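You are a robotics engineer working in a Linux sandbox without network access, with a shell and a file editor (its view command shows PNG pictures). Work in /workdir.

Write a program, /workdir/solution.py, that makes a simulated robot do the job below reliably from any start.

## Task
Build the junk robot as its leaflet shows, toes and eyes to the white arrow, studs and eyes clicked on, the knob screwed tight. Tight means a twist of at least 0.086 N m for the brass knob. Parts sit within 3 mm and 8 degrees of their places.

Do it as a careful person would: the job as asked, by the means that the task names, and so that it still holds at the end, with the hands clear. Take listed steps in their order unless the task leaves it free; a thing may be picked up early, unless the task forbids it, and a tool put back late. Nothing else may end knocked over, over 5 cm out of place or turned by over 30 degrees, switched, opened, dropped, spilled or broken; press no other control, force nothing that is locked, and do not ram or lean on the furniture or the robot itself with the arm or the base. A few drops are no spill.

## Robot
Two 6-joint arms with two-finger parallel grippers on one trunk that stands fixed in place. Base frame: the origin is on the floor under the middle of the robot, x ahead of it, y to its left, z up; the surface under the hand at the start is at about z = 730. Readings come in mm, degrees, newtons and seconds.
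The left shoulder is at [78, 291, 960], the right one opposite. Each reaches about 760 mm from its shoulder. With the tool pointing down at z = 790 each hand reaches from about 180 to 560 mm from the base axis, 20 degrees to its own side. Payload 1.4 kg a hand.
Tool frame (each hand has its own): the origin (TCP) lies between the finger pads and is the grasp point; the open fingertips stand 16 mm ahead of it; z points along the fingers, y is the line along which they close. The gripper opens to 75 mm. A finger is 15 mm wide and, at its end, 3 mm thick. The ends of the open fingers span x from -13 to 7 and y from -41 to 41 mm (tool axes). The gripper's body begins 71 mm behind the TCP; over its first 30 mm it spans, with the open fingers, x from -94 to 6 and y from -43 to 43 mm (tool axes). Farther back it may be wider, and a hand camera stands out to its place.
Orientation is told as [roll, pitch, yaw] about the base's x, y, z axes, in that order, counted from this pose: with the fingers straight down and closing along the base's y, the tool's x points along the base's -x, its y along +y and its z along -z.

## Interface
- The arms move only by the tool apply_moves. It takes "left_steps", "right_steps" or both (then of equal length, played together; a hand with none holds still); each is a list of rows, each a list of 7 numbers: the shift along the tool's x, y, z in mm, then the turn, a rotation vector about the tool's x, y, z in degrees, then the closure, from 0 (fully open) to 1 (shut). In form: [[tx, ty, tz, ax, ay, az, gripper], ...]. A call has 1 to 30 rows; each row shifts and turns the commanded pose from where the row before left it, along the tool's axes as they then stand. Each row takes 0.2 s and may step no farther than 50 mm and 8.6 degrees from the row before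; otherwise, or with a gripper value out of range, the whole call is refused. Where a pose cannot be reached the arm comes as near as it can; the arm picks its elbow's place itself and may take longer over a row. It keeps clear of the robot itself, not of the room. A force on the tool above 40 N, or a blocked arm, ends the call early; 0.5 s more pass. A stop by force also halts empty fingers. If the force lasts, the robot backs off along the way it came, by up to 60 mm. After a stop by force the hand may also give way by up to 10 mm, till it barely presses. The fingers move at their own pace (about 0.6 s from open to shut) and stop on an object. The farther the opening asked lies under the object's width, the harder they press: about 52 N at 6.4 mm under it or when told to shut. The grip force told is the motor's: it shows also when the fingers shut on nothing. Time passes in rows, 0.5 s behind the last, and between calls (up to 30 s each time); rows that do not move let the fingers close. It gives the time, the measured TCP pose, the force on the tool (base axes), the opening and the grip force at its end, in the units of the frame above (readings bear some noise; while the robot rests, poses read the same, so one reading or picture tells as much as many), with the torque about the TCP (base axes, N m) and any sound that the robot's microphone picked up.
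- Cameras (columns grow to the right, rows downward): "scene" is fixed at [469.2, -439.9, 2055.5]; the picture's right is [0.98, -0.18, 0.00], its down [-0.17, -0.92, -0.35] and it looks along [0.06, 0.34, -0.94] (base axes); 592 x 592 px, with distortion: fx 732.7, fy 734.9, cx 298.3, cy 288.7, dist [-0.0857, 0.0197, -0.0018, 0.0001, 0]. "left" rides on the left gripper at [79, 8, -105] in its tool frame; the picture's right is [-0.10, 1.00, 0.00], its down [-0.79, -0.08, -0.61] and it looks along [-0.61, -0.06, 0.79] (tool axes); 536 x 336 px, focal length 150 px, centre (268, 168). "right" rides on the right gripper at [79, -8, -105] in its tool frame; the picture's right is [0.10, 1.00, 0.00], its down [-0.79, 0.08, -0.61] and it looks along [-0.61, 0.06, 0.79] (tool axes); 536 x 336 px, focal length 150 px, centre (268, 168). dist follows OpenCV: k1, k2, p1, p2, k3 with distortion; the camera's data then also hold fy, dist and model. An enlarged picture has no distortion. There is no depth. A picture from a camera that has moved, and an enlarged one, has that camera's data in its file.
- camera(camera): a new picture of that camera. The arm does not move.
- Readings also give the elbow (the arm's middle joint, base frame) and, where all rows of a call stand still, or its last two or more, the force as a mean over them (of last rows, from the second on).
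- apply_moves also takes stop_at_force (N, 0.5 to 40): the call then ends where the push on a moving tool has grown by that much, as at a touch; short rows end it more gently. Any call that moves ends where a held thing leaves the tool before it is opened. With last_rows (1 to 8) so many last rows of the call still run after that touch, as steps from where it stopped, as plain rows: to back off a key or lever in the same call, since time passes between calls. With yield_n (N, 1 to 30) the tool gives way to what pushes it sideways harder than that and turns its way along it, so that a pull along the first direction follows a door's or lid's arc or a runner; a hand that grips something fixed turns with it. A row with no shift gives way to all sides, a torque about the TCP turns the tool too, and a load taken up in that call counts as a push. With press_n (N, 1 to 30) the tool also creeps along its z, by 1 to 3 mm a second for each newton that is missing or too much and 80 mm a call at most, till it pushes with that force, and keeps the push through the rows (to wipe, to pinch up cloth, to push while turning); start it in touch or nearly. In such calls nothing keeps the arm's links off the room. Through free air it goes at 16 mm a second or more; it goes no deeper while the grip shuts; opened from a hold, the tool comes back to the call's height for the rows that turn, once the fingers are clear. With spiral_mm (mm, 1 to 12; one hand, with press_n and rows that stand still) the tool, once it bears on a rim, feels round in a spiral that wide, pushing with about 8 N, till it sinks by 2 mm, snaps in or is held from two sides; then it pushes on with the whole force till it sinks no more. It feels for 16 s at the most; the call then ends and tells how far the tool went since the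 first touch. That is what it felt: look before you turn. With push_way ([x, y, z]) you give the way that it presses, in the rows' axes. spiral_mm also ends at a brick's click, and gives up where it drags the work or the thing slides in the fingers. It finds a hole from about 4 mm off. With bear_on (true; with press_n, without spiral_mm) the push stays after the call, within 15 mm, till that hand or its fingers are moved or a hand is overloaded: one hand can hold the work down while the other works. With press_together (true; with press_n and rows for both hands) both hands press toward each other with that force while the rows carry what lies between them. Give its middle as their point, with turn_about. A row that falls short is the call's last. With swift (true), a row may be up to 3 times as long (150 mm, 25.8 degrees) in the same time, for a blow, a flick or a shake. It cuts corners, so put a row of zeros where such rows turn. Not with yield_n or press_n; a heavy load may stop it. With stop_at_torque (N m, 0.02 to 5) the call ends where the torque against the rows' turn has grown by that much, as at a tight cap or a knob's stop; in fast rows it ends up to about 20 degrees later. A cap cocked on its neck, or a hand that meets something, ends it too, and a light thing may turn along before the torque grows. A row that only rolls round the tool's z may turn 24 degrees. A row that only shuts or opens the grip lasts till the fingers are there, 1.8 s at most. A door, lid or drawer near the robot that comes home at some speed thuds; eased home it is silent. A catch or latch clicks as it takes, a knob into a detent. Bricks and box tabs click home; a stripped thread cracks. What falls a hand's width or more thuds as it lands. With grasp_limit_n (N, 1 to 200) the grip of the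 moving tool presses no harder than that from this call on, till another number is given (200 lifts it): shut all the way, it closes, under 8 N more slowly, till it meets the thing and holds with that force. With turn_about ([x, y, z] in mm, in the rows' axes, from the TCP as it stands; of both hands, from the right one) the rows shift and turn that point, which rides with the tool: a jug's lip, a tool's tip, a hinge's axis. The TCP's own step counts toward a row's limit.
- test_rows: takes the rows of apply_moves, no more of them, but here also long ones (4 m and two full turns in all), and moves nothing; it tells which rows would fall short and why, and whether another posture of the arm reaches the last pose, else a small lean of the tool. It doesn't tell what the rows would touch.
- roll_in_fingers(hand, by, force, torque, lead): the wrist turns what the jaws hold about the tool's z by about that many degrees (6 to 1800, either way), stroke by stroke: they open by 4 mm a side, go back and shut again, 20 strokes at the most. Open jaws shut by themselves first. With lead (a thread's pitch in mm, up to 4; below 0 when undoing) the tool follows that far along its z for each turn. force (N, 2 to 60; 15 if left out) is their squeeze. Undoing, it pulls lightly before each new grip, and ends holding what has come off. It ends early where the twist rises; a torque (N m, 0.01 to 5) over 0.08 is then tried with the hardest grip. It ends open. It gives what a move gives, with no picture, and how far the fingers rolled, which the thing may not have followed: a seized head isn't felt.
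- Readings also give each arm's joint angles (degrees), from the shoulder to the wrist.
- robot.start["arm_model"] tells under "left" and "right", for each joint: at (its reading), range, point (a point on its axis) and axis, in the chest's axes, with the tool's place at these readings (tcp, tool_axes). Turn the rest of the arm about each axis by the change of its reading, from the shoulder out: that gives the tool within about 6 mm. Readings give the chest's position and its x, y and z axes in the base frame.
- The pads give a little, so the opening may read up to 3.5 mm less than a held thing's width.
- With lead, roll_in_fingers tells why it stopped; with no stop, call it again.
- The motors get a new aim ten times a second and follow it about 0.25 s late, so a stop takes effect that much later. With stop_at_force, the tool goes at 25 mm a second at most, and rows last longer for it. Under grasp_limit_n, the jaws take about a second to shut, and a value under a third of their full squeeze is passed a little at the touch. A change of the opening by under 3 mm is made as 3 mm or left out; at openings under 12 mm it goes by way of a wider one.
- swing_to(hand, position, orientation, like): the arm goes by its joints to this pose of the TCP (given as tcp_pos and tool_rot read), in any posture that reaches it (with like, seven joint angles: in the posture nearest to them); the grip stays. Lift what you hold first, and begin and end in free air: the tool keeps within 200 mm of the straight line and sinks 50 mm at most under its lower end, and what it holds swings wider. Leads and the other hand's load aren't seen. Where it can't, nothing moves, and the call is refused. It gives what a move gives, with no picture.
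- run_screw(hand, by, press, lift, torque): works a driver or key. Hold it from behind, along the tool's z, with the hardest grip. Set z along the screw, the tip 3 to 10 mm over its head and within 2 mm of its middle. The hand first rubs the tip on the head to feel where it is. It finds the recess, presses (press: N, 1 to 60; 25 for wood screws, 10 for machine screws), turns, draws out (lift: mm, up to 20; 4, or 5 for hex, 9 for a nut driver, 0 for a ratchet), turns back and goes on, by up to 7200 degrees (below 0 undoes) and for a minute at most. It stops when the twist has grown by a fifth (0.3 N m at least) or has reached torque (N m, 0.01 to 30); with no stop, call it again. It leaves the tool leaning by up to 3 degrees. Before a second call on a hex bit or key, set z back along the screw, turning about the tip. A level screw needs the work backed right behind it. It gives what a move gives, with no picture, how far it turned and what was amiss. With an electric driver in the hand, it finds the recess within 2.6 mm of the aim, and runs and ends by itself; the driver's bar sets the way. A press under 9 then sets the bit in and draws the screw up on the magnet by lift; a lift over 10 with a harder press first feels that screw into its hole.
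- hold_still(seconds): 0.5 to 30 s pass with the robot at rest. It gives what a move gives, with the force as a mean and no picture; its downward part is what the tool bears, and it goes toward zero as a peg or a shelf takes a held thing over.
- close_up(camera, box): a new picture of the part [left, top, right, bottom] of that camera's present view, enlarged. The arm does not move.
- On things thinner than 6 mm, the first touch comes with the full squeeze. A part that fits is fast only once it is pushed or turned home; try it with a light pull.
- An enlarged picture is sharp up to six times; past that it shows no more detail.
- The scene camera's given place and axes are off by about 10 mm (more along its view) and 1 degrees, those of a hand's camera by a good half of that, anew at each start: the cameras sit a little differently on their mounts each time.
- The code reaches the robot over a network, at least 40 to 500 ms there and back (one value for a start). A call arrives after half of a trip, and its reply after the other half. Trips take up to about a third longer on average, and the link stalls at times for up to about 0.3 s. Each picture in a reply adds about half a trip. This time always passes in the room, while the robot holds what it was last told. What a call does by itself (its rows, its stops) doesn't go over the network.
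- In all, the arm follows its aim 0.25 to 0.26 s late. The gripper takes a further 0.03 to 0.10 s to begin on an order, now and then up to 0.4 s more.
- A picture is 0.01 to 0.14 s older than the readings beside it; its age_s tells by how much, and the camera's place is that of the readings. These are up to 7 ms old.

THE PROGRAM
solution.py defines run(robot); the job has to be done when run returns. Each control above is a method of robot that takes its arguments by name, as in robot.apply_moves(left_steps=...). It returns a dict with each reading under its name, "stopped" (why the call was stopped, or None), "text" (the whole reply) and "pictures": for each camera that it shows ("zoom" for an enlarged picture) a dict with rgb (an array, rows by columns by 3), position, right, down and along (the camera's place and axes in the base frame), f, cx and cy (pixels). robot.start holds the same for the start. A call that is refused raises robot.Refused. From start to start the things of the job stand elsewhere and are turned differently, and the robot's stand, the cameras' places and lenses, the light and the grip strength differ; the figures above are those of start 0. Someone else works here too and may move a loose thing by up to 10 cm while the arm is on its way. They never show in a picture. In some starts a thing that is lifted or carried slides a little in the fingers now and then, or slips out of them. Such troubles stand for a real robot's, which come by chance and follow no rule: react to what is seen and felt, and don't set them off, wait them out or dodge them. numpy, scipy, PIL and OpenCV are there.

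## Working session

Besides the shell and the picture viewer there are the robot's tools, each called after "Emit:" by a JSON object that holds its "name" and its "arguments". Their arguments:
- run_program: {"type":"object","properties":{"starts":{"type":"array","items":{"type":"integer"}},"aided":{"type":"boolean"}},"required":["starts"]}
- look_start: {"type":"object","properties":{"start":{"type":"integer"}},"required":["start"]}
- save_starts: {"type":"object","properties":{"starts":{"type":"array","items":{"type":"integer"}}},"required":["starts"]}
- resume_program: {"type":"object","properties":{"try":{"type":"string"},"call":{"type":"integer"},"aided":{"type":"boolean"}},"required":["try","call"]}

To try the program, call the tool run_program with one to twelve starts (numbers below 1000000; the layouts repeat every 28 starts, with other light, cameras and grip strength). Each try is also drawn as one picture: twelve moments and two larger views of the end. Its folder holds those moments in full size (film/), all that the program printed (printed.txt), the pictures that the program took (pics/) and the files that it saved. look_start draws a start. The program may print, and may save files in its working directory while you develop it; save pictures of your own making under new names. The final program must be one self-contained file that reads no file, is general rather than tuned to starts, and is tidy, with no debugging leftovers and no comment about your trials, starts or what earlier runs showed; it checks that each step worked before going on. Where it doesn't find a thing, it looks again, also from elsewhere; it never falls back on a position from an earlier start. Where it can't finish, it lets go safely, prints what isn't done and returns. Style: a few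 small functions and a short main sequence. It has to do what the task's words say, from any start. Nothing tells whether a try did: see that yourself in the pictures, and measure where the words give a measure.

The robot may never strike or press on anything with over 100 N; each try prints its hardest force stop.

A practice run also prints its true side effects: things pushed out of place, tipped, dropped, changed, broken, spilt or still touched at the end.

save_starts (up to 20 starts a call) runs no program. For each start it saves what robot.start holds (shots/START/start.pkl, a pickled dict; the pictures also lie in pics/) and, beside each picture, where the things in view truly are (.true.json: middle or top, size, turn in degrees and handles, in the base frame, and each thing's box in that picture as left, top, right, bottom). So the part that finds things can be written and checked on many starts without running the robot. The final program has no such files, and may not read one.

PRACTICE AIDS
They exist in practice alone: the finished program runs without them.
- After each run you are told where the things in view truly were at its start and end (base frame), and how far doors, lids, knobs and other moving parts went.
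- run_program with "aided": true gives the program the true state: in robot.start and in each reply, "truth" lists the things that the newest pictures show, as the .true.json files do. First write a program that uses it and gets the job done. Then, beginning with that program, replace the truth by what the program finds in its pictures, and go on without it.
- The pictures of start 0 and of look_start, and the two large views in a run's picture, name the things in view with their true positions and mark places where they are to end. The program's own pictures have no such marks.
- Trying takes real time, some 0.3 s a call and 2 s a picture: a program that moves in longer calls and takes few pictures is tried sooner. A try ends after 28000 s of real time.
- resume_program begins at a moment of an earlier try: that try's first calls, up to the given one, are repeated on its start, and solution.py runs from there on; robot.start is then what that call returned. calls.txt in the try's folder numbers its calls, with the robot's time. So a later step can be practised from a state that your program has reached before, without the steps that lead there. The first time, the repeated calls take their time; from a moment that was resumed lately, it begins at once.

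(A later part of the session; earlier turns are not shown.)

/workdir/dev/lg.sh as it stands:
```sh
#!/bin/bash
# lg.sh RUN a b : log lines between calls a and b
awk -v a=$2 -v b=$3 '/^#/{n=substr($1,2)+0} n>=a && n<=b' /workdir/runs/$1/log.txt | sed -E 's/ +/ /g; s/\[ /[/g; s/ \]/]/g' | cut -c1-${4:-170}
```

Emit:
{"name": "run_program", "arguments": {"starts": [169,170,171,172,173,176,177,183,184,191]}}

```text
start 169: the program ran to its end; ended at 4114 s after 1802 calls; force stops 0; side effects: none; picture: runs/036_start169/film.png
truly, at the start (base frame, mm): iron stand middle [456.0, 103.0, 791.0], turned -45.0 degrees; copper shoe middle [550.0, 166.0, 748.0], turned 138.0 degrees; red cotton reel middle [238.0, 90.0, 758.0], turned 51.0 degrees; china bead middle [478.0, -51.0, 749.0], turned 33.0 degrees; copper shoe middle [327.0, -57.0, 747.0], turned 157.0 degrees; red cotton reel middle [495.0, 208.0, 758.0], turned -95.0 degrees; china bead middle [342.0, 83.0, 749.0], turned 34.0 degrees; tea tin middle [357.0, 313.0, 824.0], turned 129.0 degrees; spring arm middle [633.0, 27.0, 748.0], turned -45.0 degrees; spring arm middle [668.0, -8.0, 748.0], turned -45.0 degrees; red cog middle [262.0, 189.0, 748.0], turned 113.0 degrees; collar cog middle [411.0, 209.0, 748.0], turned 57.0 degrees; spice tin middle [589.0, 77.0, 760.0], turned -45.0 degrees; bell dome middle [299.0, 245.0, 753.0], turned -45.0 degrees; blue bead middle [255.0, 7.0, 740.0], turned 158.0 degrees; shoulder stud middle [384.0, 32.0, 748.0], turned 15.0 degrees
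truly, at the end (base frame, mm): iron stand middle [454.0, 115.0, 791.0], turned -50.0 degrees; copper shoe middle [457.0, 94.0, 764.0], turned -51.0 degrees; red cotton reel middle [467.0, 101.0, 786.0], turned 98.0 degrees; china bead middle [466.0, 101.0, 809.0], turned 40.0 degrees; copper shoe middle [433.0, 124.0, 764.0], turned -51.0 degrees; red cotton reel middle [442.0, 130.0, 786.0], turned -117.0 degrees; china bead middle [442.0, 130.0, 809.0], turned 42.0 degrees; tea tin middle [448.0, 111.0, 898.0], turned -52.0 degrees; spring arm middle [428.0, 150.0, 831.0], turned -142.0 degrees; spring arm middle [480.0, 82.0, 831.0], turned 38.0 degrees; red cog middle [430.0, 98.0, 857.0], turned 128.0 degrees; collar cog middle [454.0, 115.0, 892.0], turned 92.0 degrees; spice tin middle [451.0, 114.0, 916.0], turned -53.0 degrees; bell dome middle [454.0, 116.0, 945.0], turned -9.0 degrees; blue bead middle [454.0, 115.0, 963.0], turned -97.0 degrees; shoulder stud middle [436.0, 139.0, 892.0], turned 157.0 degrees
#240 copper shoe lies other way round; #915 no free way for left arm; #1198 eye does not lie as expected; #1326 stopped in row 16 (right hand): held thing left ; #1533 blue bead does not lie as expected; #1802 GAVE UP brass knob; TIME CAP
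done 19 cpu 454 real 6602 MB 255

start 170: the program ran to its end; ended at 3225 s after 1489 calls; force stops 0; side effects: none; picture: runs/036_start170/film.png
truly, at the start (base frame, mm): iron stand middle [440.0, 114.0, 791.0], turned -46.0 degrees; copper shoe middle [432.0, -111.0, 748.0], turned 57.0 degrees; red cotton reel middle [327.0, 185.0, 758.0], turned 108.0 degrees; china bead middle [353.0, -54.0, 749.0], turned -89.0 degrees; copper shoe middle [311.0, -20.0, 748.0], turned -83.0 degrees; red cotton reel middle [462.0, -166.0, 758.0], turned 57.0 degrees; china bead middle [354.0, 35.0, 749.0], turned -70.0 degrees; tea tin middle [369.0, 293.0, 824.0], turned -46.0 degrees; spring arm middle [607.0, 14.0, 748.0], turned -45.0 degrees; spring arm middle [629.0, -60.0, 743.0], turned -8.0 degrees; red cog middle [326.0, 72.0, 748.0], turned -139.0 degrees; collar cog middle [452.0, -8.0, 748.0], turned 58.0 degrees; spice tin middle [572.0, 87.0, 760.0], turned -46.0 degrees; bell dome middle [285.0, 260.0, 753.0], turned -46.0 degrees; blue bead middle [259.0, 15.0, 749.0], turned 68.0 degrees; shoulder stud middle [236.0, 175.0, 748.0], turned 104.0 degrees
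truly, at the end (base frame, mm): iron stand middle [446.0, 103.0, 791.0], turned -42.0 degrees; copper shoe middle [453.0, 82.0, 764.0], turned -40.0 degrees; red cotton reel middle [431.0, 116.0, 786.0], turned 117.0 degrees; china bead middle [460.0, 90.0, 809.0], turned -67.0 degrees; copper shoe middle [424.0, 108.0, 764.0], turned -42.0 degrees; red cotton reel middle [460.0, 90.0, 786.0], turned 93.0 degrees; china bead middle [431.0, 116.0, 809.0], turned -77.0 degrees; tea tin middle [441.0, 99.0, 898.0], turned -44.0 degrees; spring arm middle [477.0, 74.0, 831.0], turned 46.0 degrees; spring arm middle [415.0, 134.0, 831.0], turned -134.0 degrees; red cog middle [426.0, 83.0, 857.0], turned 136.0 degrees; collar cog middle [446.0, 104.0, 892.0], turned 54.0 degrees; spice tin middle [443.0, 101.0, 916.0], turned -43.0 degrees; bell dome middle [445.0, 103.0, 945.0], turned -14.0 degrees; blue bead middle [446.0, 103.0, 963.0], turned 114.0 degrees; shoulder stud middle [425.0, 124.0, 892.0], turned -118.0 degrees
#716 left arm falls short
done 27 cpu 381 real 5340 MB 274

start 171: the program ran to its end; ended at 3350 s after 1966 calls; force stops 0; side effects: none; picture: runs/036_start171/film.png
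truly, at the start (base frame, mm): iron stand middle [491.0, 138.0, 791.0], turned -45.0 degrees; copper shoe middle [484.0, -109.0, 748.0], turned -10.0 degrees; red cotton reel middle [542.0, 37.0, 758.0], turned 165.0 degrees; china bead middle [401.0, 241.0, 749.0], turned 151.0 degrees; copper shoe middle [361.0, 72.0, 748.0], turned -30.0 degrees; red cotton reel middle [290.0, 65.0, 758.0], turned -160.0 degrees; china bead middle [634.0, -1.0, 749.0], turned -121.0 degrees; tea tin middle [417.0, 315.0, 824.0], turned -45.0 degrees; spring arm middle [596.0, -68.0, 748.0], turned -12.0 degrees; spring arm middle [737.0, 19.0, 744.0], turned -98.0 degrees; red cog middle [284.0, 197.0, 748.0], turned 137.0 degrees; collar cog middle [586.0, 202.0, 748.0], turned 95.0 degrees; spice tin middle [625.0, 113.0, 760.0], turned -45.0 degrees; bell dome middle [334.0, 281.0, 753.0], turned -45.0 degrees; blue bead middle [515.0, 269.0, 749.0], turned -37.0 degrees; shoulder stud middle [233.0, 184.0, 748.0], turned -45.0 degrees
truly, at the end (base frame, mm): iron stand middle [484.0, 144.0, 791.0], turned -116.0 degrees; copper shoe middle [466.0, 132.0, 764.0], turned -116.0 degrees; red cotton reel middle [476.0, 127.0, 786.0], turned 95.0 degrees; china bead middle [492.0, 162.0, 809.0], turned 64.0 degrees; copper shoe middle [482.0, 166.0, 764.0], turned -116.0 degrees; red cotton reel middle [492.0, 162.0, 786.0], turned 130.0 degrees; china bead middle [476.0, 127.0, 809.0], turned -179.0 degrees; tea tin middle [478.0, 147.0, 898.0], turned -118.0 degrees; spring arm middle [504.0, 182.0, 831.0], turned 152.0 degrees; spring arm middle [463.0, 106.0, 831.0], turned 152.0 degrees; red cog middle [459.0, 157.0, 857.0], turned -118.0 degrees; collar cog middle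 [484.0, 144.0, 892.0], turned -174.0 degrees; spice tin middle [481.0, 145.0, 916.0], turned -119.0 degrees; bell dome middle [484.0, 143.0, 945.0], turned -61.0 degrees; blue bead middle [484.0, 144.0, 963.0], turned -55.0 degrees; shoulder stud middle [498.0, 169.0, 892.0], turned 2.0 degrees
#150 copper shoe has been moved; #883 left arm falls short; #1284 spring arm does not go onto its peg
done 27 cpu 459 real 5666 MB 218

start 172: the program ran to its end; ended at 901 s after 509 calls; force stops 0; side effects: none; picture: runs/036_start172/film.png
truly, at the start (base frame, mm): iron stand middle [437.0, 185.0, 791.0], turned -132.0 degrees; copper shoe middle [416.0, -75.0, 747.0], turned 129.0 degrees; red cotton reel middle [262.0, 177.0, 758.0], turned -144.0 degrees; china bead middle [355.0, 119.0, 749.0], turned 2.0 degrees; copper shoe middle [437.0, -5.0, 748.0], turned 80.0 degrees; red cotton reel middle [294.0, 75.0, 758.0], turned -126.0 degrees; china bead middle [578.0, 39.0, 749.0], turned -60.0 degrees; tea tin middle [382.0, 351.0, 824.0], turned -45.0 degrees; spring arm middle [649.0, 3.0, 744.0], turned -82.0 degrees; spring arm middle [525.0, 94.0, 748.0], turned -130.0 degrees; red cog middle [459.0, 66.0, 748.0], turned -134.0 degrees; collar cog middle [356.0, 264.0, 748.0], turned -45.0 degrees; spice tin middle [589.0, 148.0, 760.0], turned -45.0 degrees; bell dome middle [299.0, 316.0, 753.0], turned -45.0 degrees; blue bead middle [268.0, 243.0, 749.0], turned -134.0 degrees; shoulder stud middle [198.0, 219.0, 748.0], turned -45.0 degrees
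truly, at the end (base frame, mm): iron stand middle [437.0, 185.0, 791.0], turned -132.0 degrees; copper shoe middle [416.0, -75.0, 747.0], turned 129.0 degrees; red cotton reel middle [262.0, 177.0, 758.0], turned -144.0 degrees; china bead middle [355.0, 119.0, 749.0], turned 2.0 degrees; copper shoe middle [443.0, 208.0, 764.0], turned -141.0 degrees; red cotton reel middle [294.0, 75.0, 758.0], turned -126.0 degrees; china bead middle [578.0, 39.0, 749.0], turned -60.0 degrees; tea tin middle [382.0, 351.0, 824.0], turned -45.0 degrees; spring arm middle [649.0, 3.0, 744.0], turned -82.0 degrees; spring arm middle [525.0, 94.0, 748.0], turned -130.0 degrees; red cog middle [459.0, 66.0, 748.0], turned -134.0 degrees; collar cog middle [356.0, 264.0, 748.0], turned -45.0 degrees; spice tin middle [589.0, 148.0, 760.0], turned -45.0 degrees; bell dome middle [299.0, 316.0, 753.0], turned -45.0 degrees; blue bead middle [268.0, 243.0, 749.0], turned -134.0 degrees; shoulder stud middle [198.0, 219.0, 748.0], turned -45.0 degrees
#248 copper shoe is not home; #283 copper shoe is not home; #321 copper shoe is not home; #358 copper shoe is not home; #395 copper shoe is not home; #429 copper shoe is not home; #468 copper shoe is not home; #503 copper shoe is not home; #503 GAVE UP copper shoe
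done 0 cpu 190 real 949 MB 264

start 173: the program ran to its end; ended at 2944 s after 1710 calls; force stops 0; side effects: none; picture: runs/036_start173/film.png
truly, at the start (base frame, mm): iron stand middle [436.0, 101.0, 791.0], turned -5.0 degrees; copper shoe middle [312.0, 159.0, 748.0], turned -158.0 degrees; red cotton reel middle [342.0, 194.0, 758.0], turned 137.0 degrees; china bead middle [324.0, -68.0, 741.0], turned -45.0 degrees; copper shoe middle [368.0, -9.0, 748.0], turned 136.0 degrees; red cotton reel middle [409.0, -40.0, 758.0], turned -137.0 degrees; china bead middle [593.0, -78.0, 749.0], turned 72.0 degrees; tea tin middle [382.0, 280.0, 824.0], turned -45.0 degrees; spring arm middle [544.0, -158.0, 747.0], turned 81.0 degrees; spring arm middle [660.0, 35.0, 748.0], turned 145.0 degrees; red cog middle [242.0, 47.0, 748.0], turned 126.0 degrees; collar cog middle [567.0, -17.0, 748.0], turned 41.0 degrees; spice tin middle [589.0, 77.0, 760.0], turned -45.0 degrees; bell dome middle [299.0, 245.0, 753.0], turned -45.0 degrees; blue bead middle [474.0, -29.0, 749.0], turned 151.0 degrees; shoulder stud middle [247.0, 115.0, 748.0], turned -70.0 degrees
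truly, at the end (base frame, mm): iron stand middle [443.0, 96.0, 791.0], turned -69.0 degrees; copper shoe middle [426.0, 110.0, 764.0], turned -69.0 degrees; red cotton reel middle [436.0, 114.0, 786.0], turned 68.0 degrees; china bead middle [450.0, 78.0, 809.0], turned -33.0 degrees; copper shoe middle [440.0, 74.0, 764.0], turned -69.0 degrees; red cotton reel middle [451.0, 78.0, 786.0], turned -177.0 degrees; tea tin middle [437.0, 94.0, 898.0], turned -71.0 degrees; spring arm middle [457.0, 56.0, 831.0], turned 19.0 degrees; spring arm middle [429.0, 137.0, 831.0], turned -161.0 degrees; red cog middle [417.0, 87.0, 857.0], turned 109.0 degrees; collar cog middle [444.0, 96.0, 892.0], turned 8.0 degrees; spice tin middle [440.0, 96.0, 916.0], turned -71.0 degrees; bell dome middle [443.0, 97.0, 945.0], turned -55.0 degrees; blue bead middle [443.0, 97.0, 963.0], turned 146.0 degrees; shoulder stud middle [434.0, 124.0, 892.0], turned 144.0 degrees; shoulder stud middle [453.0, 69.0, 892.0], turned -86.0 degrees
#783 right arm would pass its limits
done 27 cpu 388 real 4712 MB 253

start 176: the program ran to its end; ended at 4422 s after 2246 calls; force stops 0; side effects: figure knob is still touched; picture: runs/036_start176/film.png
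truly, at the start (base frame, mm): iron stand middle [456.0, 103.0, 791.0], turned -45.0 degrees; copper shoe middle [596.0, -12.0, 748.0], turned -66.0 degrees; red cotton reel middle [484.0, -17.0, 758.0], turned -71.0 degrees; china bead middle [233.0, 29.0, 741.0], turned -29.0 degrees; copper shoe middle [488.0, -184.0, 748.0], turned 78.0 degrees; red cotton reel middle [363.0, 138.0, 758.0], turned -157.0 degrees; china bead middle [512.0, -54.0, 749.0], turned 154.0 degrees; tea tin middle [382.0, 280.0, 824.0], turned -45.0 degrees; spring arm middle [591.0, -103.0, 748.0], turned 108.0 degrees; spring arm middle [722.0, 8.0, 744.0], turned -124.0 degrees; red cog middle [302.0, 80.0, 748.0], turned 153.0 degrees; collar cog middle [352.0, 212.0, 748.0], turned -76.0 degrees; spice tin middle [589.0, 77.0, 760.0], turned -45.0 degrees; bell dome middle [299.0, 245.0, 753.0], turned -45.0 degrees; blue bead middle [491.0, 199.0, 749.0], turned -60.0 degrees; shoulder stud middle [383.0, 22.0, 748.0], turned 57.0 degrees
truly, at the end (base frame, mm): iron stand middle [454.0, 102.0, 791.0], turned -41.0 degrees; copper shoe middle [432.0, 107.0, 764.0], turned -43.0 degrees; red cotton reel middle [468.0, 90.0, 786.0], turned -63.0 degrees; china bead middle [468.0, 90.0, 809.0], turned 133.0 degrees; copper shoe middle [461.0, 82.0, 764.0], turned -40.0 degrees; red cotton reel middle [439.0, 115.0, 786.0], turned -151.0 degrees; tea tin middle [449.0, 98.0, 898.0], turned -43.0 degrees; spring arm middle [731.0, 18.0, 736.0], turned 159.0 degrees; red cog middle [435.0, 82.0, 858.0], turned 136.0 degrees; collar cog middle [454.0, 103.0, 892.0], turned -28.0 degrees; spice tin middle [452.0, 101.0, 916.0], turned -42.0 degrees; bell dome middle [454.0,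 104.0, 945.0], turned -27.0 degrees; blue bead middle [454.0, 104.0, 963.0], turned -14.0 degrees; shoulder stud middle [433.0, 123.0, 892.0], turned -43.0 degrees; shoulder stud middle [475.0, 83.0, 892.0], turned -58.0 degrees; button eye middle [448.0, 78.0, 921.0], turned 137.0 degrees
#741 brass knob does not lie as expected; #1479 spring arm is out of reach; #1559 spring arm is out of reach; #1574 spring arm is out of reach; #1587 spring arm is out of reach; #1600 spring arm is out of reach; #1613 spring arm is out of reach; #1626 spring arm is out of reach; #1639 spring arm is out of reach; #1639 GAVE UP spring arm; #1720 no spice tin is in sight; #2246 GAVE UP brass knob; TIME CAP
done 18 cpu 765 real 6660 MB 306

start 177: the program ran to its end; ended at 2869 s after 1609 calls; force stops 1, the hardest at 40 N; side effects: none; picture: runs/036_start177/film.png
truly, at the start (base frame, mm): iron stand middle [444.0, 118.0, 791.0], turned -44.0 degrees; copper shoe middle [233.0, 34.0, 745.0], turned -37.0 degrees; red cotton reel middle [392.0, 197.0, 758.0], turned -131.0 degrees; china bead middle [226.0, 135.0, 749.0], turned 162.0 degrees; copper shoe middle [499.0, -132.0, 748.0], turned 91.0 degrees; red cotton reel middle [342.0, -115.0, 743.0], turned 136.0 degrees; china bead middle [298.0, 143.0, 749.0], turned -46.0 degrees; tea tin middle [366.0, 294.0, 824.0], turned -44.0 degrees; spring arm middle [430.0, -45.0, 748.0], turned -21.0 degrees; spring arm middle [659.0, 23.0, 748.0], turned 143.0 degrees; red cog middle [508.0, 21.0, 748.0], turned -23.0 degrees; collar cog middle [313.0, 207.0, 748.0], turned -20.0 degrees; spice tin middle [578.0, 95.0, 760.0], turned -44.0 degrees; bell dome middle [284.0, 258.0, 753.0], turned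 -44.0 degrees; blue bead middle [273.0, 12.0, 749.0], turned -75.0 degrees; shoulder stud middle [264.0, 104.0, 748.0], turned 163.0 degrees
truly, at the end (base frame, mm): iron stand middle [459.0, 130.0, 791.0], turned -116.0 degrees; copper shoe middle [441.0, 117.0, 764.0], turned -116.0 degrees; red cotton reel middle [468.0, 147.0, 786.0], turned 128.0 degrees; china bead middle [451.0, 113.0, 809.0], turned -133.0 degrees; copper shoe middle [457.0, 152.0, 764.0], turned -114.0 degrees; red cotton reel middle [451.0, 113.0, 786.0], turned 55.0 degrees; china bead middle [468.0, 148.0, 809.0], turned -128.0 degrees; tea tin middle [453.0, 134.0, 898.0], turned -118.0 degrees; spring arm middle [480.0, 168.0, 831.0], turned 152.0 degrees; spring arm middle [439.0, 92.0, 831.0], turned -28.0 degrees; red cog middle [435.0, 144.0, 857.0], turned 62.0 degrees; collar cog middle [460.0, 130.0, 892.0], turned -96.0 degrees; spice tin middle [457.0, 132.0, 916.0], turned -118.0 degrees; bell dome middle [459.0, 130.0, 945.0], turned 4.0 degrees; blue bead middle [460.0, 130.0, 963.0], turned -40.0 degrees; shoulder stud middle [473.0, 156.0, 892.0], turned -147.0 degrees
#959 stopped in row 2 (left hand): force on tool pass
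done 27 cpu 437 real 5593 MB 268

start 183: the program ran to its end; ended at 2914 s after 1592 calls; force stops 0; side effects: none; picture: runs/036_start183/film.png
truly, at the start (base frame, mm): iron stand middle [456.0, 173.0, 791.0], turned -45.0 degrees; copper shoe middle [531.0, 260.0, 748.0], turned 171.0 degrees; red cotton reel middle [380.0, 35.0, 758.0], turned 77.0 degrees; china bead middle [237.0, 132.0, 749.0], turned -87.0 degrees; copper shoe middle [445.0, -27.0, 748.0], turned -34.0 degrees; red cotton reel middle [371.0, 243.0, 758.0], turned -137.0 degrees; china bead middle [482.0, 64.0, 749.0], turned 159.0 degrees; tea tin middle [382.0, 351.0, 824.0], turned -45.0 degrees; spring arm middle [551.0, 76.0, 748.0], turned -109.0 degrees; spring arm middle [684.0, 39.0, 744.0], turned -98.0 degrees; red cog middle [322.0, 202.0, 748.0], turned 54.0 degrees; collar cog middle [300.0, 39.0, 745.0], turned 54.0 degrees; spice tin middle [589.0, 148.0, 760.0], turned -45.0 degrees; bell dome middle [299.0, 316.0, 753.0], turned -45.0 degrees; blue bead middle [261.0, 100.0, 749.0], turned 145.0 degrees; shoulder stud middle [235.0, 288.0, 748.0], turned 61.0 degrees
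truly, at the end (base frame, mm): iron stand middle [470.0, 184.0, 791.0], turned -117.0 degrees; copper shoe middle [452.0, 171.0, 764.0], turned -116.0 degrees; red cotton reel middle [478.0, 201.0, 786.0], turned 18.0 degrees; china bead middle [478.0, 201.0, 809.0], turned -159.0 degrees; copper shoe middle [468.0, 206.0, 764.0], turned -117.0 degrees; red cotton reel middle [462.0, 166.0, 786.0], turned 109.0 degrees; china bead middle [462.0, 166.0, 809.0], turned 103.0 degrees; tea tin middle [464.0, 187.0, 898.0], turned -118.0 degrees; spring arm middle [491.0, 222.0, 831.0], turned 152.0 degrees; spring arm middle [449.0, 146.0, 831.0], turned -28.0 degrees; red cog middle [445.0, 197.0, 857.0], turned -118.0 degrees; collar cog middle [470.0, 184.0, 892.0], turned 175.0 degrees; spice tin middle [467.0, 186.0, 916.0], turned -121.0 degrees; bell dome middle [470.0, 184.0, 945.0], turned -17.0 degrees; blue bead middle [470.0, 184.0, 963.0], turned 177.0 degrees; shoulder stud middle [456.0, 159.0, 892.0], turned -88.0 degrees
#1026 eye has slipped; #1194 right arm would pass its limits
done 27 cpu 449 real 5353 MB 234

start 184: the program ran to its end; ended at 1031 s after 647 calls; force stops 0; side effects: none; picture: runs/036_start184/film.png
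truly, at the start (base frame, mm): iron stand middle [421.0, 138.0, 791.0], turned -45.0 degrees; copper shoe middle [317.0, 94.0, 748.0], turned -78.0 degrees; red cotton reel middle [214.0, 98.0, 758.0], turned 45.0 degrees; china bead middle [298.0, 11.0, 749.0], turned -5.0 degrees; copper shoe middle [495.0, -154.0, 745.0], turned -124.0 degrees; red cotton reel middle [228.0, 233.0, 758.0], turned -64.0 degrees; china bead middle [237.0, 177.0, 749.0], turned 12.0 degrees; tea tin middle [346.0, 315.0, 824.0], turned -45.0 degrees; spring arm middle [597.0, 63.0, 748.0], turned -45.0 degrees; spring arm middle [633.0, 27.0, 748.0], turned -45.0 degrees; red cog middle [497.0, 56.0, 748.0], turned 18.0 degrees; collar cog middle [448.0, 30.0, 748.0], turned -46.0 degrees; spice tin middle [554.0, 113.0, 760.0], turned -45.0 degrees; bell dome middle [264.0, 281.0, 753.0], turned -45.0 degrees; blue bead middle [314.0, 232.0, 749.0], turned 29.0 degrees; shoulder stud middle [344.0, 20.0, 748.0], turned -18.0 degrees
truly, at the end (base frame, mm): iron stand middle [421.0, 138.0, 791.0], turned -45.0 degrees; copper shoe middle [370.0, -49.0, 748.0], turned -20.0 degrees; red cotton reel middle [214.0, 98.0, 758.0], turned 45.0 degrees; china bead middle [298.0, 11.0, 749.0], turned -5.0 degrees; copper shoe middle [495.0, -154.0, 745.0], turned -124.0 degrees; red cotton reel middle [228.0, 233.0, 758.0], turned -64.0 degrees; china bead middle [237.0, 177.0, 749.0], turned 12.0 degrees; tea tin middle [347.0, 315.0, 824.0], turned -45.0 degrees; spring arm middle [597.0, 63.0, 748.0], turned -45.0 degrees; spring arm middle [633.0, 27.0, 748.0], turned -45.0 degrees; red cog middle [497.0, 56.0, 748.0], turned 18.0 degrees; collar cog middle [448.0, 30.0, 748.0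], turned -46.0 degrees; spice tin middle [554.0, 113.0, 760.0], turned -45.0 degrees; bell dome middle [264.0, 281.0, 753.0], turned -45.0 degrees; blue bead middle [314.0, 232.0, 749.0], turned 29.0 degrees; shoulder stud middle [344.0, 20.0, 748.0], turned -18.0 degrees
#175 copper shoe and its peg do not show as expected; #217 stopped in row 7 (left hand): held thing left to; #271 copper shoe and its peg do not show as expected; #433 copper shoe does not go onto its peg; #494 copper shoe and its peg do not show as expected; #535 stopped in row 8 (left hand): held thing left to; #602 copper shoe and its peg do not show as expected; #640 GAVE UP copper shoe
done 0 cpu 198 real 1244 MB 267

start 191: the program ran to its end; ended at 3343 s after 1684 calls; force stops 0; side effects: none; picture: runs/036_start191/film.png
truly, at the start (base frame, mm): iron stand middle [517.0, 134.0, 791.0], turned -125.0 degrees; copper shoe middle [550.0, -3.0, 748.0], turned -54.0 degrees; red cotton reel middle [351.0, 81.0, 758.0], turned 127.0 degrees; china bead middle [470.0, -170.0, 749.0], turned 116.0 degrees; copper shoe middle [549.0, -122.0, 748.0], turned -173.0 degrees; red cotton reel middle [365.0, -66.0, 758.0], turned -21.0 degrees; china bead middle [390.0, 33.0, 749.0], turned -136.0 degrees; tea tin middle [417.0, 245.0, 824.0], turned -45.0 degrees; spring arm middle [668.0, -8.0, 748.0], turned -45.0 degrees; spring arm middle [680.0, -107.0, 744.0], turned -106.0 degrees; red cog middle [492.0, -58.0, 748.0], turned -31.0 degrees; collar cog middle [447.0, -105.0, 748.0], turned 152.0 degrees; spice tin middle [625.0, 42.0, 760.0], turned -45.0 degrees; bell dome middle [334.0, 210.0, 753.0], turned -45.0 degrees; blue bead middle [333.0, -28.0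, 749.0], turned -75.0 degrees; shoulder stud middle [318.0, 123.0, 748.0], turned -75.0 degrees
truly, at the end (base frame, mm): iron stand middle [488.0, 147.0, 791.0], turned -36.0 degrees; copper shoe middle [497.0, 127.0, 764.0], turned -36.0 degrees; red cotton reel middle [473.0, 159.0, 786.0], turned -148.0 degrees; china bead middle [504.0, 135.0, 809.0], turned -136.0 degrees; copper shoe middle [467.0, 149.0, 764.0], turned -32.0 degrees; red cotton reel middle [504.0, 136.0, 786.0], turned 95.0 degrees; china bead middle [473.0, 158.0, 809.0], turned -28.0 degrees; tea tin middle [484.0, 142.0, 898.0], turned -38.0 degrees; spring arm middle [522.0, 121.0, 831.0], turned 52.0 degrees; spring arm middle [454.0, 174.0, 831.0], turned -128.0 degrees; red cog middle [471.0, 125.0, 857.0], turned 142.0 degrees; collar cog middle [488.0, 147.0, 892.0], turned 170.0 degrees; spice tin middle [486.0, 144.0, 916.0], turned -36.0 degrees; bell dome middle [488.0, 147.0, 945.0], turned -53.0 degrees; blue bead middle [488.0, 147.0, 963.0], turned -54.0 degrees; shoulder stud middle [465.0, 165.0, 892.0], turned 141.0 degrees
#974 spring arm is not home; #1014 spring arm is not home
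done 27 cpu 438 real 5506 MB 287
```

```bash
cd /workdir/dev; bash lg.sh 036_start172 100 300 170 | head -90
```

```text
#103 tried 17 [('shoe', 0.6, 30), ('shoe', 0.6, 30), ('shoe', 0.59, 30), ('shoe', 0.52, 150), ('shoe', 0.38, 145), ('shoe', 0.34, 150)]
#103 examined copper shoe 0.6 [421. -32.23 746.14] [0.51 0.19 0.03]
#103 marks [6.34 1.61]
#109 tried 14 [('reel', 0.62, 0), ('reel', 0.61, 0), ('reel', 0.61, 0), ('reel', 0.6, 0), ('reel', 0.59, 0), ('reel', 0.59, 179)]
#109 examined red reel 0.62 [302.07 119.83 757.99] [0.03 0.03 -0.11]
#115 tried 24 [(' tin', 0.56, 0), (' tin', 0.54, 0), (' tin', 0.3, 6), (' tin', 0.23, 14), (' tin', 0.2, 12), (' tin', 0.18, 16)]
#115 examined tea tin 0.56 [394.18 395.76 824.07] [0.12 0.14 -0.13]
#115 marks [23.71 -13.3]
#122 tried 25 [(' cog', 0.55, 0), (' cog', 0.55, 0), (' cog', 0.55, 0), (' cog', 0.55, 0), (' cog', 0.55, 0), (' cog', 0.54, 0)]
#122 examined red cog 0.55 [466.5 108.2 747.51] [-0.03 -0.08 -0.59]
#128 tried 18 [(' arm', 0.6, 169), (' arm', 0.6, 10), (' arm', 0.26, 1), (' arm', 0.19, 9), (' arm', 0.19, 3), (' arm', 0.18, 10)]
#128 examined spring arm 0.6 [655.99 42.03 743.78] [0.16 -0.22 0.08]
#134 tried 1 [(' arm', 0.7, 0), (' arm', 0.7, 0), (' arm', 0.13, 2), (' arm', 0.09, 90)]
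#134 examined spring arm 0.7 [532.99 135.69 748.37] [-0.28 0.34 -0.09]
#140 tried 23 [(' cog', 0.56, 0), (' cog', 0.56, 0), (' cog', 0.56, 0), (' cog', 0.56, 0), (' cog', 0.56, 0), (' cog', 0.56, 0)]
#140 examined collar cog 0.56 [365.95 308.81 749.24] [-0.61 -0.01 1.14]
#146 tried 46 [('eye', 0.43, 90), ('eye', 0.43, 90), ('eye', 0.43, 90), ('eye', 0.43, 90), ('eye', 0.42, 90), ('eye', 0.42, 90)]
#146 examined eye 0.43 [551.76 -59.18 738.9] [0.63 -0.04 -1.12]
#146 marks [6.48 -8.79]
#152 tried 49 [('eye', 0.34, 85), ('eye', 0.34, 85), ('eye', 0.34, 85), ('eye', 0.34, 85), ('eye', 0.34, 85), ('eye', 0.33, 85)]
#152 examined eye 0.34 [241.06 138.17 739.09] [-0.91 -0.93 -0.41]
#152 marks [20.43 -11.75]
#164 marks [5. 0.]
#164 found copper shoe 0.57 [442.87 37.37 748.15] 0.0 False
#169 tried 12 [('shoe', 0.63, 0), ('shoe', 0.62, 0), ('shoe', 0.62, 0), ('shoe', 0.54, 177), ('shoe', 0.54, 177), ('shoe', 0.32, 8)]
#169 examined copper shoe 0.63 [443.35 37.41 747.29] [0.48 0.04 -0.86]
#169 marks [15.83 -10.25]
#169 == ckpt clock 342 cpu 89 real 442
#169 ==== seat 0 copper shoe
#171 plan 1.33
#171 take copper shoe left lean 15.0 [443.35 37.41 748.15]
#175 sees 0.7 0.77 [0.05 -0.17 -0. 0. -0. -0.39]
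#175 marks [5.74 1.23]
#177 sees 0.69 0.74 [-0.58 -0.61 0. 0. 0. -0.08]
#177 marks [11.65 -4.51]
#181 trim 3 [-0.28 -0.51 0.67]
#182 gap 44.9 45.4 [-0.1 0.6 -0.8]
#184 hold 0.64 [1.55 -0.34 -0.67 0.23 0.92 -0.13]
#184 mounting 1.16 20.7
#190 hold 0.68 [0.03 0.06 -0.11 -0.53 -0.46 -0.73]
#194 work 0.58 [2.96 1.51 12.44] [-0.46 0.68 0.] [0.7 0.2 -0.4]
#202 trim 8 [-0.17 -0.2 -1.21]
#204 work 0.56 [-2.43 2.73 12.81] [0.63 -0.27 0.] [-0.4 -0.1 0.6]
#208 trim 4 [-0.63 0.47 -1.13]
#210 work 0.56 [-1.52 3.93 12.97] [0.26 -0.3 0.] [0.2 -0.3 -0.3]
#211 trim 1 [-0.41 -0.19 -0.81]
#213 work 0.57 [-1.96 3.52 12.94] [0.38 -0.32 0.] [-0.6 -1.1 -0.6]
#213 trim 0 [-0.48 0.08 -1.03]
#216 work 0.59 [0.07 -0.44 -4.04] [0.63 1.91 0.] [0.1 -0.1 -1.4]
#219 work 0.58 [0.42 0.03 -24.91] [-0.18 0.13 -0.] [0.8 -0.5 -0.5]
#222 work 0.56 [-0.21 -0.03 -59.04] [-0.67 0.21 -0.] [-0.2 0.3 -0.5]
#222 trim 0 [0.09 -0.38 -23.38]
#230 seat 0.54 [-0.12 -0.27 -0.42] [-0.16 0.02 -9.03]
#236 seat 0.57 [-0.15 -0.12 -0.41] [-0.04 -0.05 -9.12]
#242 seat 0.55 [-0.13 -0.1 -0.44] [0.13 -0.04 -9.16]
#248 seat 0.51 [-0.11 -0.09 -0.45] [0.42 -0.12 -8.95]
#248 !! Trying again: the copper shoe is not home
#271 seat 0.49 [-0.18 -0.11 -0.43] [0.31 -0.33 -8.57]
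#275 seat 0.48 [-0.2 -0.11 -0.43] [0.32 -0.22 -8.29]
#279 seat 0.48 [-0.2 -0.14 -0.44] [0.29 -0.34 -8.37]
#283 seat 0.51 [-0.22 -0.1 -0.45] [0.26 -0.42 -8.42]
#283 !! Trying again: the copper shoe is not home
```

```bash
cd /workdir/dev; bash lg.sh 036_start184 100 440 150 | head -120; cat src/3_parts.py
```

```text
#103 tried 7 [('shoe', 0.66, 24), ('shoe', 0.66, 24), ('shoe', 0.54, 158), ('shoe', 0.38, 16), ('shoe', 0.32, 166), ('shoe', 0.31, 162)]
#103 examined copper shoe 0.66 [470.19 -146.9 745.04] [-0.3 -0.76 0.03]
#103 marks [25. -20.]
#109 tried 19 [('reel', 0.59, 0), ('reel', 0.59, 0), ('reel', 0.59, 0), ('reel', 0.58, 179), ('reel', 0.58, 179), ('reel', 0.58, 179)]
#109 examined red reel 0.59 [204.61 117.34 757.74] [-0.13 0.11 -0.36]
#115 tried 16 [(' tin', 0.61, 0), (' tin', 0.14, 21), (' tin', 0.11, 40), (' tin', 0.1, 160), (' tin', 0.09, 20), (' tin', 0.06, 40)]
#115 examined tea tin 0.61 [348.84 328.39 820.53] [-0.56 -0.39 -3.67]
#115 marks [12.29 -14.35]
#121 tried 24 [(' cog', 0.56, 0), (' cog', 0.56, 0), (' cog', 0.56, 0), (' cog', 0.55, 0), (' cog', 0.55, 0), (' cog', 0.55, 0)]
#121 examined red cog 0.56 [485.53 62.32 747.56] [0.36 0.19 -0.54]
#127 tried 28 [(' cog', 0.53, 0), (' cog', 0.53, 0), (' cog', 0.53, 0), (' cog', 0.53, 0), (' cog', 0.53, 0), (' cog', 0.53, 0)]
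#127 examined collar cog 0.53 [434.83 38.23 748.5] [-0.13 -0.1 0.4]
#133 tried 30 [('eye', 0.52, 55), ('eye', 0.52, 55), ('eye', 0.52, 55), ('eye', 0.52, 55), ('eye', 0.52, 55), ('eye', 0.51, 55)]
#133 examined eye 0.52 [579.92 -47.96 739.37] [1.53 0.45 -1.51]
#133 marks [6.19 -5.]
#139 tried 49 [('knob', 0.39, 1), ('knob', 0.38, 1), ('knob', 0.37, 1), ('knob', 0.37, 1), ('knob', 0.36, 0), ('knob', 0.36, 1)]
#139 examined brass knob 0.39 [532. 208.14 753.03] [-0.37 0.21 -0.02]
#139 == ckpt clock 256 cpu 65 real 358
#139 ==== seat 0 copper shoe
#141 plan 1.74
#141 take copper shoe left lean 0.0 [308.05 108.68 748.15]
#146 sees 0.66 0.8 [0.26 -0.25 -0. 0. 0. 0.66]
#146 marks [15. -10.]
#148 sees 0.67 0.82 [0.23 0.41 0. 0. 0. 0.39]
#148 marks [15. -10.]
#149 trim 0 [-0.75 0.26 0.22]
#150 gap 44.3 45.4 [-1. 0.4 -0.1]
#152 hold 0.66 [0.14 0.4 -0.12 0.05 1.17 -0.62]
#152 mounting 1.3 20.7
#157 hold 0.61 [0.19 0.06 -0.35 -0.31 -0.31 0.02]
#161 work 0.3 [-0.25 -0.12 15.49] [1.12 -0.6 -0.] [-0.4 0.5 0.3]
#165 trim 4 [-0.47 0.14 -0.86]
#167 work 0.23 [8.56 -6.42 3.93] [2.32 -2.35 -0.] [-0.4 -1. -0.8]
#171 hold 0.6 [9.07 -0.43 -11.2 0.1 1.7 -1.22]
#171 work 0.3 [-8.92 -1.31 23.85] [-0.9 0.57 0.] [-0.8 0.3 -0.4]
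#174 work 0.31 [-0.87 -4.96 11.11] [0.4 0.12 -0.] [2.7 -1.3 0.]
#175 trim 1 [0.15 0.23 -1.15]
#175 !! Trying again: the copper shoe and its peg do not show as expected
#185 hold 0.66 [0.02 0.04 0.09 -0.08 0.76 -0.47]
#186 laid [-0.65 0.92 0.53 0.18 0.09 -0.04] [-1.2 1.6 0.3]
#189 sees 0.67 0.82 [1.22 0.34 0. 0. 0. -0.81]
#189 marks [15. -10.]
#202 plan 1.46
#202 take copper shoe left lean 0.0 [347.34 -4.82 748.15]
#208 sees 0.65 0.83 [-1.35 -0.49 -0. 0. -0. -0.66]
#208 marks [15. -10.]
#210 sees 0.63 0.75 [-0.07 0.18 0. -0. 0. 0.12]
#210 marks [15. -10.]
#213 trim 2 [0.76 -0.75 0.25]
#214 gap 23.8 24.0 [-0.9 1.6 0.1]
#217 !! Trying again: stopped in row 7 (left hand): the held thing left the tool; the commanded pose is now the measured one
#234 marks [15. -10.]
#234 found copper shoe 0.65 [341.69 -6.48 748.15] 0.0 False
#241 tried 2 [('shoe', 0.69, 0), ('shoe', 0.69, 0), ('shoe', 0.34, 172), ('shoe', 0.33, 7), ('shoe', 0.2, 88), ('dome', 0.14, 93)]
#241 examined copper shoe 0.69 [341.82 -7.02 747.35] [0.13 -0.54 -0.8]
#241 marks [25. -20.]
#241 plan 1.9
#241 take copper shoe left lean 30.0 [341.82 -7.02 748.15]
#247 sees 0.59 0.74 [-0.27 0.44 -0. -0. 0. -0.13]
#247 marks [5. 0.]
#249 sees 0.6 0.79 [-0.78 -0.51 -0. 0. -0. -0.14]
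#249 marks [5. 0.]
#250 trim 0 [-0.3 0.06 -0.74]
#251 gap 23.0 24.0 [-1.1 0.7 -0.3]
#253 hold 0.58 [0.31 -0.02 -0.62 -0.02 0.19 -0.2]
#253 mounting 0.37 0
#259 hold 0.61 [0.04 -0.03 -0.1 -0.02 0.01 -0.51]
#263 work 0.24 [-3.52 1.54 8.72] [0.46 0.74 0.] [0.5 0.1 -1.7]
#266 trim 3 [-0.43 0.16 -1.77]
#268 work 0.24 [-1.04 -2.06 10.1] [0.79 0.37 0.] [0. -0.4 -0.8]
#269 trim 1 [-0.45 -0.23 -1.01]
#271 work 0.22 [-1.38 -3.15 10.75] [1.01 0.1 -0.] [0. 0.6 -0.5]
#271 trim 0 [-0.3 0.22 -1.]
#271 !! Trying again: the copper shoe and its peg do not show as expected
#280 hold 0.57 [0.33 -0.13 -0.43 0.76 0.11 -1.47]
#281 laid [1.14 -1.26 3.8 -0.61 -0.25 0.05] [-1.5 0.7 -0.3]
#284 sees 0.59 0.88 [1.32 -0.91 -0. 0. 0. -0.16]
#284 marks [5. 0.]
#297 plan 1.13
#297 take copper shoe right lean 37.5 [383.42 -66.32 748.15]
#303 sees 0.61 0.84 [0.94 0.73 -0. 0. 0. -0.03]
#303 marks [5. 0.]
#305 sees 0.6 0.77 [-0. 0.28 0. 0. 0. 0.18]
#305 marks [5. 0.]
#310 trim 4 [0.37 0. 0.21]
#311 gap 23.0 24.0 [-0.5 0.6 -0.3]
#313 hold 0.57 [0.55 0.05 -0.92 0.35 0.1 0.44]
#313 mounting 0.45 0
#317 hold 0.6 [0.08 0.05 -0.11 -0.19 0.18 0.02]
#321 work 0.38 [-1.87 -1.89 6.31] [-0.27 0.8 0.] [0.4 -0.6 0.]
#335 trim failed 13 [0.25 0.83 0.62]
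#337 work 0.38 [0.3 -0.61 4.81] [0.37 1.19 0.] [0.2 -0.1 0.4]
#341 trim 4 [-0.06 -0.07 0.57]
#343 work 0.37 [1.09 -0.8 4.68] [0.54 1.14 0.] [0. 0.2 -0.5]
#343 trim 0 [-0.32 0.11 0.68]
#346 work 0.39 [1.44 -1.22 0.6] [0.36 1.09 0.] [-1.4 -2.9 -1.3]
#349 work 0.36 [2.5 -1.89 5.84] [0.74 0.9 0.] [1.6 2.8 -0.5]
#352 trim 3 [0.3 -0. 0.83]
#354 work 0.37 [1.54 -0.22 5.44] [0.9 1.36 0.] [1.8 3.6 0.6]
#354 trim 0 [0.11 -0.46 -0.09]
#357 work 0.43 [-0.25 0.56 0.96] [0.17 1.62 0.] [0.4 2.1 1.9]
#360 work 0.43 [-0.09 0.41 0.95] [0.21 1.57 0.] [-4.1 -5.2 -0.7]
#363 work 0.43 [-0.37 -0.44 1.04] [0.25 1.47 0.] [-0.1 0.1 0.5]
#366 work 0.42 [0.58 -0.61 6.52] [0.91 1.33 0.] [1.2 2.9 -0.3]
#367 trim 1 [-0.07 -0.05 -0.53]
#369 work 0.39 [1.75 -1.46 7.82] [1.03 1.05 0.] [-2.9 -4.9 -1.5]
#377 trim 8 [-0.18 -0.23 0.04]
#379 work 0.41 [1.83 0. 6.25] [1.42 1.5 0.] [-0.8 -1.3 -1.3]
#380 trim 1 [-0.22 -0.38 -1.05]
#382 work 0.41 [1.5 -0.6 6.43] [1.32 1.39 0.] [1.9 3.6 0.6]
#382 trim 0 [-0.19 -0.25 -0.65]
#385 work 0.43 [0.29 -0.16 0.98] [0.71 1.3 0.] [-0.7 0.2 1.7]
#388 work 0.44 [1.02 -0.68 0.99] [0.66 1.38 0.] [-2.3 -3.6 0.3]
#391 work 0.44 [0.52 -3.69 0.75] [0.9 1.12 0.] [0.4 0.6 0.4]
#394 work 0.39 [2.21 -4.45 9.27] [1.82 0.57 0.] [1.2 -0.2 -1.]
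#398 trim 4 [0.45 0.24 1.15]
#400 work 0.41 [1.86 0.51 7.83] [2.17 1.94 0.] [-1. -0.9 -1.5]
#403 work 0.33 [4.03 -0.08 12.74] [0.87 0.24 0.] [1.7 3.4 0.9]
#411 trim 8 [-0.27 0.05 -0.68]
#413 work 0.34 [2.71 0.81 12.54] [1.04 0.7 0.] [-1.7 -2.5 -1.4]
# Red over green and blue over green (as logarithms, the board being neutral), their slack, least and most brightness.
COLOURS = {"teal": (-0.45, -0.03, 0.07, -1.4, -0.1), "steel": (0.02, -0.04, 0.06, -1.2, 0.8),
           "brass": (0.2, -0.62, 0.06, -1.3, 0.7), "copper": (0.5, -0.45, 0.06, -1.3, 0.6),
           "blue": (-0.36, 0.38, 0.1, -1.4, 0.3), "iron": (0.08, -0.055, 0.035, -1.4, -0.4),
           "white": (0.035, -0.065, 0.025, -0.6, 0.8), "cream": (0.05, -0.13, 0.025, -0.9, 0.7),
           "wood": (0.18, -0.27, 0.04, -1.0, 0.5), "red": (0.82, -0.04, 0.08, -1.5, 0.2),
           "dark": (0, 0, 9, -9, -0.6), "finger": (0.02, -0.04, 0.1, -9, -0.3), "any": (0, 0, 9, -9, 9),
           "label": (0.09, -0.19, 0.07, -1.2, 0.7), "coil": (0, 0, 9, -9, 9)}
VAGUE = ["any", "coil"]


class Kind(Shape):
    """A sort of part. Its origin is the mouth of its hole, its z runs up the hole, its front is -y.

    rests: the ways in which it can lie; grips: where the fingers can take it, as (point, width, bearings, tilt);
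    plain: it has no front; marks: the small pieces that alone tell its front from its back;
    swing: by how many degrees it may be turned on its peg when it is let go.
    """

    def __init__(self, name, *pieces, marks=(), rests=(0, 90, 180), grips=(), plain=True, ends_alike=False, swing=0):
        super().__init__(*pieces, *marks)
        self.name, self.grips, self.plain, self.ends_alike = name, grips, plain, ends_alike
        self.marks, self.swing = marks and Shape(*marks), 180 if plain else swing
        self.rests = [rot(np.multiply(r if np.ndim(r) else r * Y, DEG)) for r in rests]

    def tilt(self, T):
        """How far from upright a part of this kind is at a pose."""
        return arccos(abs(T[2, 2]) if self.ends_alike else T[2, 2])

    def flipped(self, T, axis):
        return T @ about(self.pieces[0].centre, axis * np.pi)


def bore(radius, height):
    return "dark", lathe((radius, -0.1), (radius, height + 0.1), sides=16)


def pin(colour, radius, start, end, **where):
    return colour, lathe((radius, start), (radius, end - 1.5), (radius - 1, end), sides=12, **where)


def cog(colour, radius, hole):
    tooth = np.array([[x, s * w, z] for x, w in ((radius - 3.3, 1.9), (radius, 1.05)) for s in (1, -1) for z in (0, 2.95)])
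    return [(colour, lathe((8, 1), (8, 11.2), (7.2, 12))), (colour, lathe((radius - 2.8, 0), (radius - 2.8, 3))),
            bore(hole, 12), *[(colour, tooth @ rot(Z * k * np.pi / 7)) for k in range(14)]]


ALL_ROUND = None
STAND = Kind("iron stand", ("iron", lathe((62, 0), (62, 7.7), (54.8, 15.9))),
             *[pin("steel", 3, 15, 98.2, at=(x, 0, 0)) for x in (-19, 19)],
             marks=[("white", [[x, y, z] for x, y in ((-7.1, -40), (7.1, -40), (0, -50.2)) for z in (15.9, 16.1)])],
             rests=[0], grips=[((x, 0, 141), 45.8, [90]) for x in (0, -20, 20)], plain=False)
SHOE = Kind("copper shoe", ("copper", lathe((11.6, 0), (12, 0.4), (12, 11.2), (11.1, 12.1))),
            ("copper", np.vstack([box((-11.5, 11.5), (-15, -7), (0, 10), 1.4)] + [
                lathe((8.5, 0), (10.5, 2), (10.5, 8.5), (9.1, 10), at=(x, -22.9, 0)) for x in (-1.8, 1.8)])),
            bore(3.3, 12.1), rests=(0, 90, -90, 180), plain=False,
            grips=[((0, -12, 6), 24, [0]), ((0, 0, 6), 24, [0]), ((0, -10.7, 5.5), 45.4, [80, 90, 100])])
REEL = Kind("red reel", ("red", lathe((12.35, 1), (12.35, 31))), ("wood", lathe((12.95, 0), (12.95, 2.5))),
            ("wood", lathe((12.95, 29.5), (12.95, 32))), bore(3.3, 32),
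            rests=(0, 90), grips=[((0, 0, 20), 26, ALL_ROUND)], ends_alike=True)
CHINA = Kind("china bead", ("cream", lathe((8.05, 0), (10.55, 2), (10.95, 5), (10.95, 9), (10.55, 12), (8.05, 14))),
             ("any", bore(3.3, 14)[1]), rests=(0, 90), grips=[((0, 0, 7), 22, ALL_ROUND)], ends_alike=True)
TIN = Kind("tea tin", ("teal", box((-36.9, 36.9), (-22, 22), (0, 61))),
           ("steel", box((-37.9, 37.9), (-22.9, 22.9), (60.1, 69.9), 1)), pin("steel", 3, 68, 164.4),
           *[pin("brass", 2.5, 35, 57, at=(0, 0, 49), along=s * X) for s in (1, -1)],
           *[pin("brass", 2.5, 68, 77, at=(x, 0, 0)) for x in (-29, 29)],
           ("label", box((-33.7, 33.7), (-22.1, 22.1), (1.8, 22.6))),
           marks=[pin("brass", 2.5, 20, 37, at=(0, 0, 42), along=-Y)],
           rests=(0, 90 * X, -75 * X), grips=[((0, 0, 110), 6, ALL_ROUND)], plain=False)
STUD = Kind("shoulder stud", ("brass", lathe((7.45, 0), (7.45, 7.9), (6.5, 9.9), (3.8, 11.5), (0.5, 12))), bore(2.8, 5),
            grips=[((0, 0, 5), 15, ALL_ROUND)])
COG = Kind("red cog", *cog("red", 16, 2.8), rests=(0, 135, 180),
           grips=[((0, 0, 9), 16, ALL_ROUND), ((0, 0, 1), 32, ALL_ROUND)])
LIMB = Kind("spring arm", ("brass", lathe((7.9, 0), (8.7, 0.8), (8.7, 11.2), (7.9, 12))),
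            ("coil", lathe((3, 7), (3, 56), at=(0, 0, 6), along=-Y)), bore(2.8, 12),
            ("brass", box((-8.7, 8.7), (-64.4, -55.4), (0.1, 11.9), 0.8)),
            *[("brass", box((s * 8.7, s * 4.3), (-75.7, -63.4), (2.2, 9.8), 0.6)) for s in (1, -1)],
            rests=(0, 90), plain=False, ends_alike=True, swing=90,
            grips=[((0, 0, 6), 17.4, [0, -20, 20, -40, 40]), ((0, -62, 6), 17.4, [0]), ((0, -30, 6), 6, [0]),
                   *[((0, -34, 6), 6, [0], tilt) for tilt in (60, 90, 120)]])
COLLAR = Kind("collar cog", *cog("brass", 16.95, 3.3), rests=(0, 135, 180),
              grips=[((0, 0, 9), 16, ALL_ROUND), ((0, 0, 1), 34, ALL_ROUND)])
HEAD = Kind("spice tin", ("cream", box((-25, 25), (-18, 18), (0, 36), 0.4)), ("any", bore(3.3, 36)[1]),
            marks=[pin("brass", 2.5, 17, 25, at=(x, 0, 23), along=-Y) for x in (-12.5, 12.5)]
            + [("dark", box((x - 1, x + 1), (-18.1, -17), (3.6, 9.6))) for x in range(-10, 11, 4)],
            rests=(0, 90, -90, 180, -90 * X), plain=False,
            grips=[((0, 0, 24), 50, [0]), ((0, 0, 36), 36, [90]), ((0, 0, 28), 61, [-36, 36])])
EYEBALL = Kind("eye", ("white", lathe((9.5, 0), (9.5, 9), (8.5, 10))),
               ("dark", lathe((4.9, 9), (4.9, 10.1), (4.5, 10.8))), bore(2.8, 5), grips=[((0, 0, 5), 19, ALL_ROUND)])
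DOME = Kind("bell dome", ("copper", lathe((21.95, 0), (21.95, 9.9), (18.75, 16.3), (12.95, 20.6), (5, 22))), bore(3.3, 22),
            grips=[((0, 0, 6), 44, ALL_ROUND)])
BLUE = Kind("blue bead", ("blue", lathe((7.05, 0), (8.7, 1.6), (9.45, 4.5), (9.45, 9.5), (8.7, 12.4), (7.05, 14))),
            bore(3.3, 14), rests=(0, 90), grips=[((0, 0, 7), 19, ALL_ROUND)], ends_alike=True)
KNOB = Kind("brass knob", ("brass", lathe((8, 4.5), (12.7, 8.3), (12.7, 16.2), (11.4, 19), (5, 21.3), (0.5, 22))),
            ("brass", lathe((6.95, 0), (6.95, 7))), bore(3.3, 5),
            rests=(0, 55, 90, 165), grips=[((0, 0, 12.5), 25.5, ALL_ROUND)])

FINGER = Shape(("finger", [[6, 0, 16], [-7, 0, 16], [5, 2.8, 16], [-6, 1.5, 16],
                           [6, 1.8, -60], [-74.3, 1.8, -60], [5, 16.3, -60], [-73.3, 3.3, -60]]),
               ("finger", [[5, 3, -2], [-15, 1.5, -2], [5.3, 3.7, -2], [4.8, 28, -60], [5, 3, -60], [-70, 3, -60]]),
               ("finger", [[x, y, z] for x, z, thick in ((-45, -27, 3), (-95, -60, 8), (-95, -70, 8), (-20, -62, 26),
                                                         (5, -70, 28), (0, -27, 5)) for y in (2, thick)]),
               crease=-1)
HAND = Shape(("finger", box((-95, 7), (-44, 44), (-101, -63))),
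             ("finger", box((-76, -12), (-32, 32), (-200, -100), 8)), step=3, berth=5)
LENS = Shape(("finger", box((-12, 12), (-12, 12), (-16, 0))), step=1, berth=9)
STALK = Shape(("finger", box((-15, 65), (-10, 10), (-122, -104))), step=2, berth=5)
WRIST = Shape(("finger", box((-32, 106), (-40, 40), (-35, 85), 12)), step=3, berth=8)
FOREARM = Shape(("finger", box((-35, 280), (-40, 40), (-10, 95), 15)), step=4, berth=8)
UPPER_ARM = Shape(("finger", box((-35, 35), (-42, 42), (-35, 300), 15)), step=4, berth=8)
BOARD_LEVEL = 742
BOARD = Shape(("any", box((-250, 250), (-165, 165), (-12, 0))), step=4)
TABLE = Shape(("any", box((-900, 900), (-900, 900), (-90, -12))), step=50)
WALL = Shape(("any", box((420, 900), (-900, 900), (-12, 900))), step=50, berth=5)
EASEL = Shape(("any", [[x, y, z] for x in (-235, 235) for y, z in ((0, 0), (200, 0), (76, 300))]), step=20, berth=5)
TOWER = Shape(("any", lathe((60, 0), (60, 160), (15, 245))), step=4)
TRUNK = Shape(("finger", box((-200, 135), (-400, 400), (780, 900))),
              ("finger", box((-200, 40), (-120, 120), (900, 1050))), ("finger", box((-120, 20), (-60, 60), (1050, 1500))), step=20, berth=31)
```

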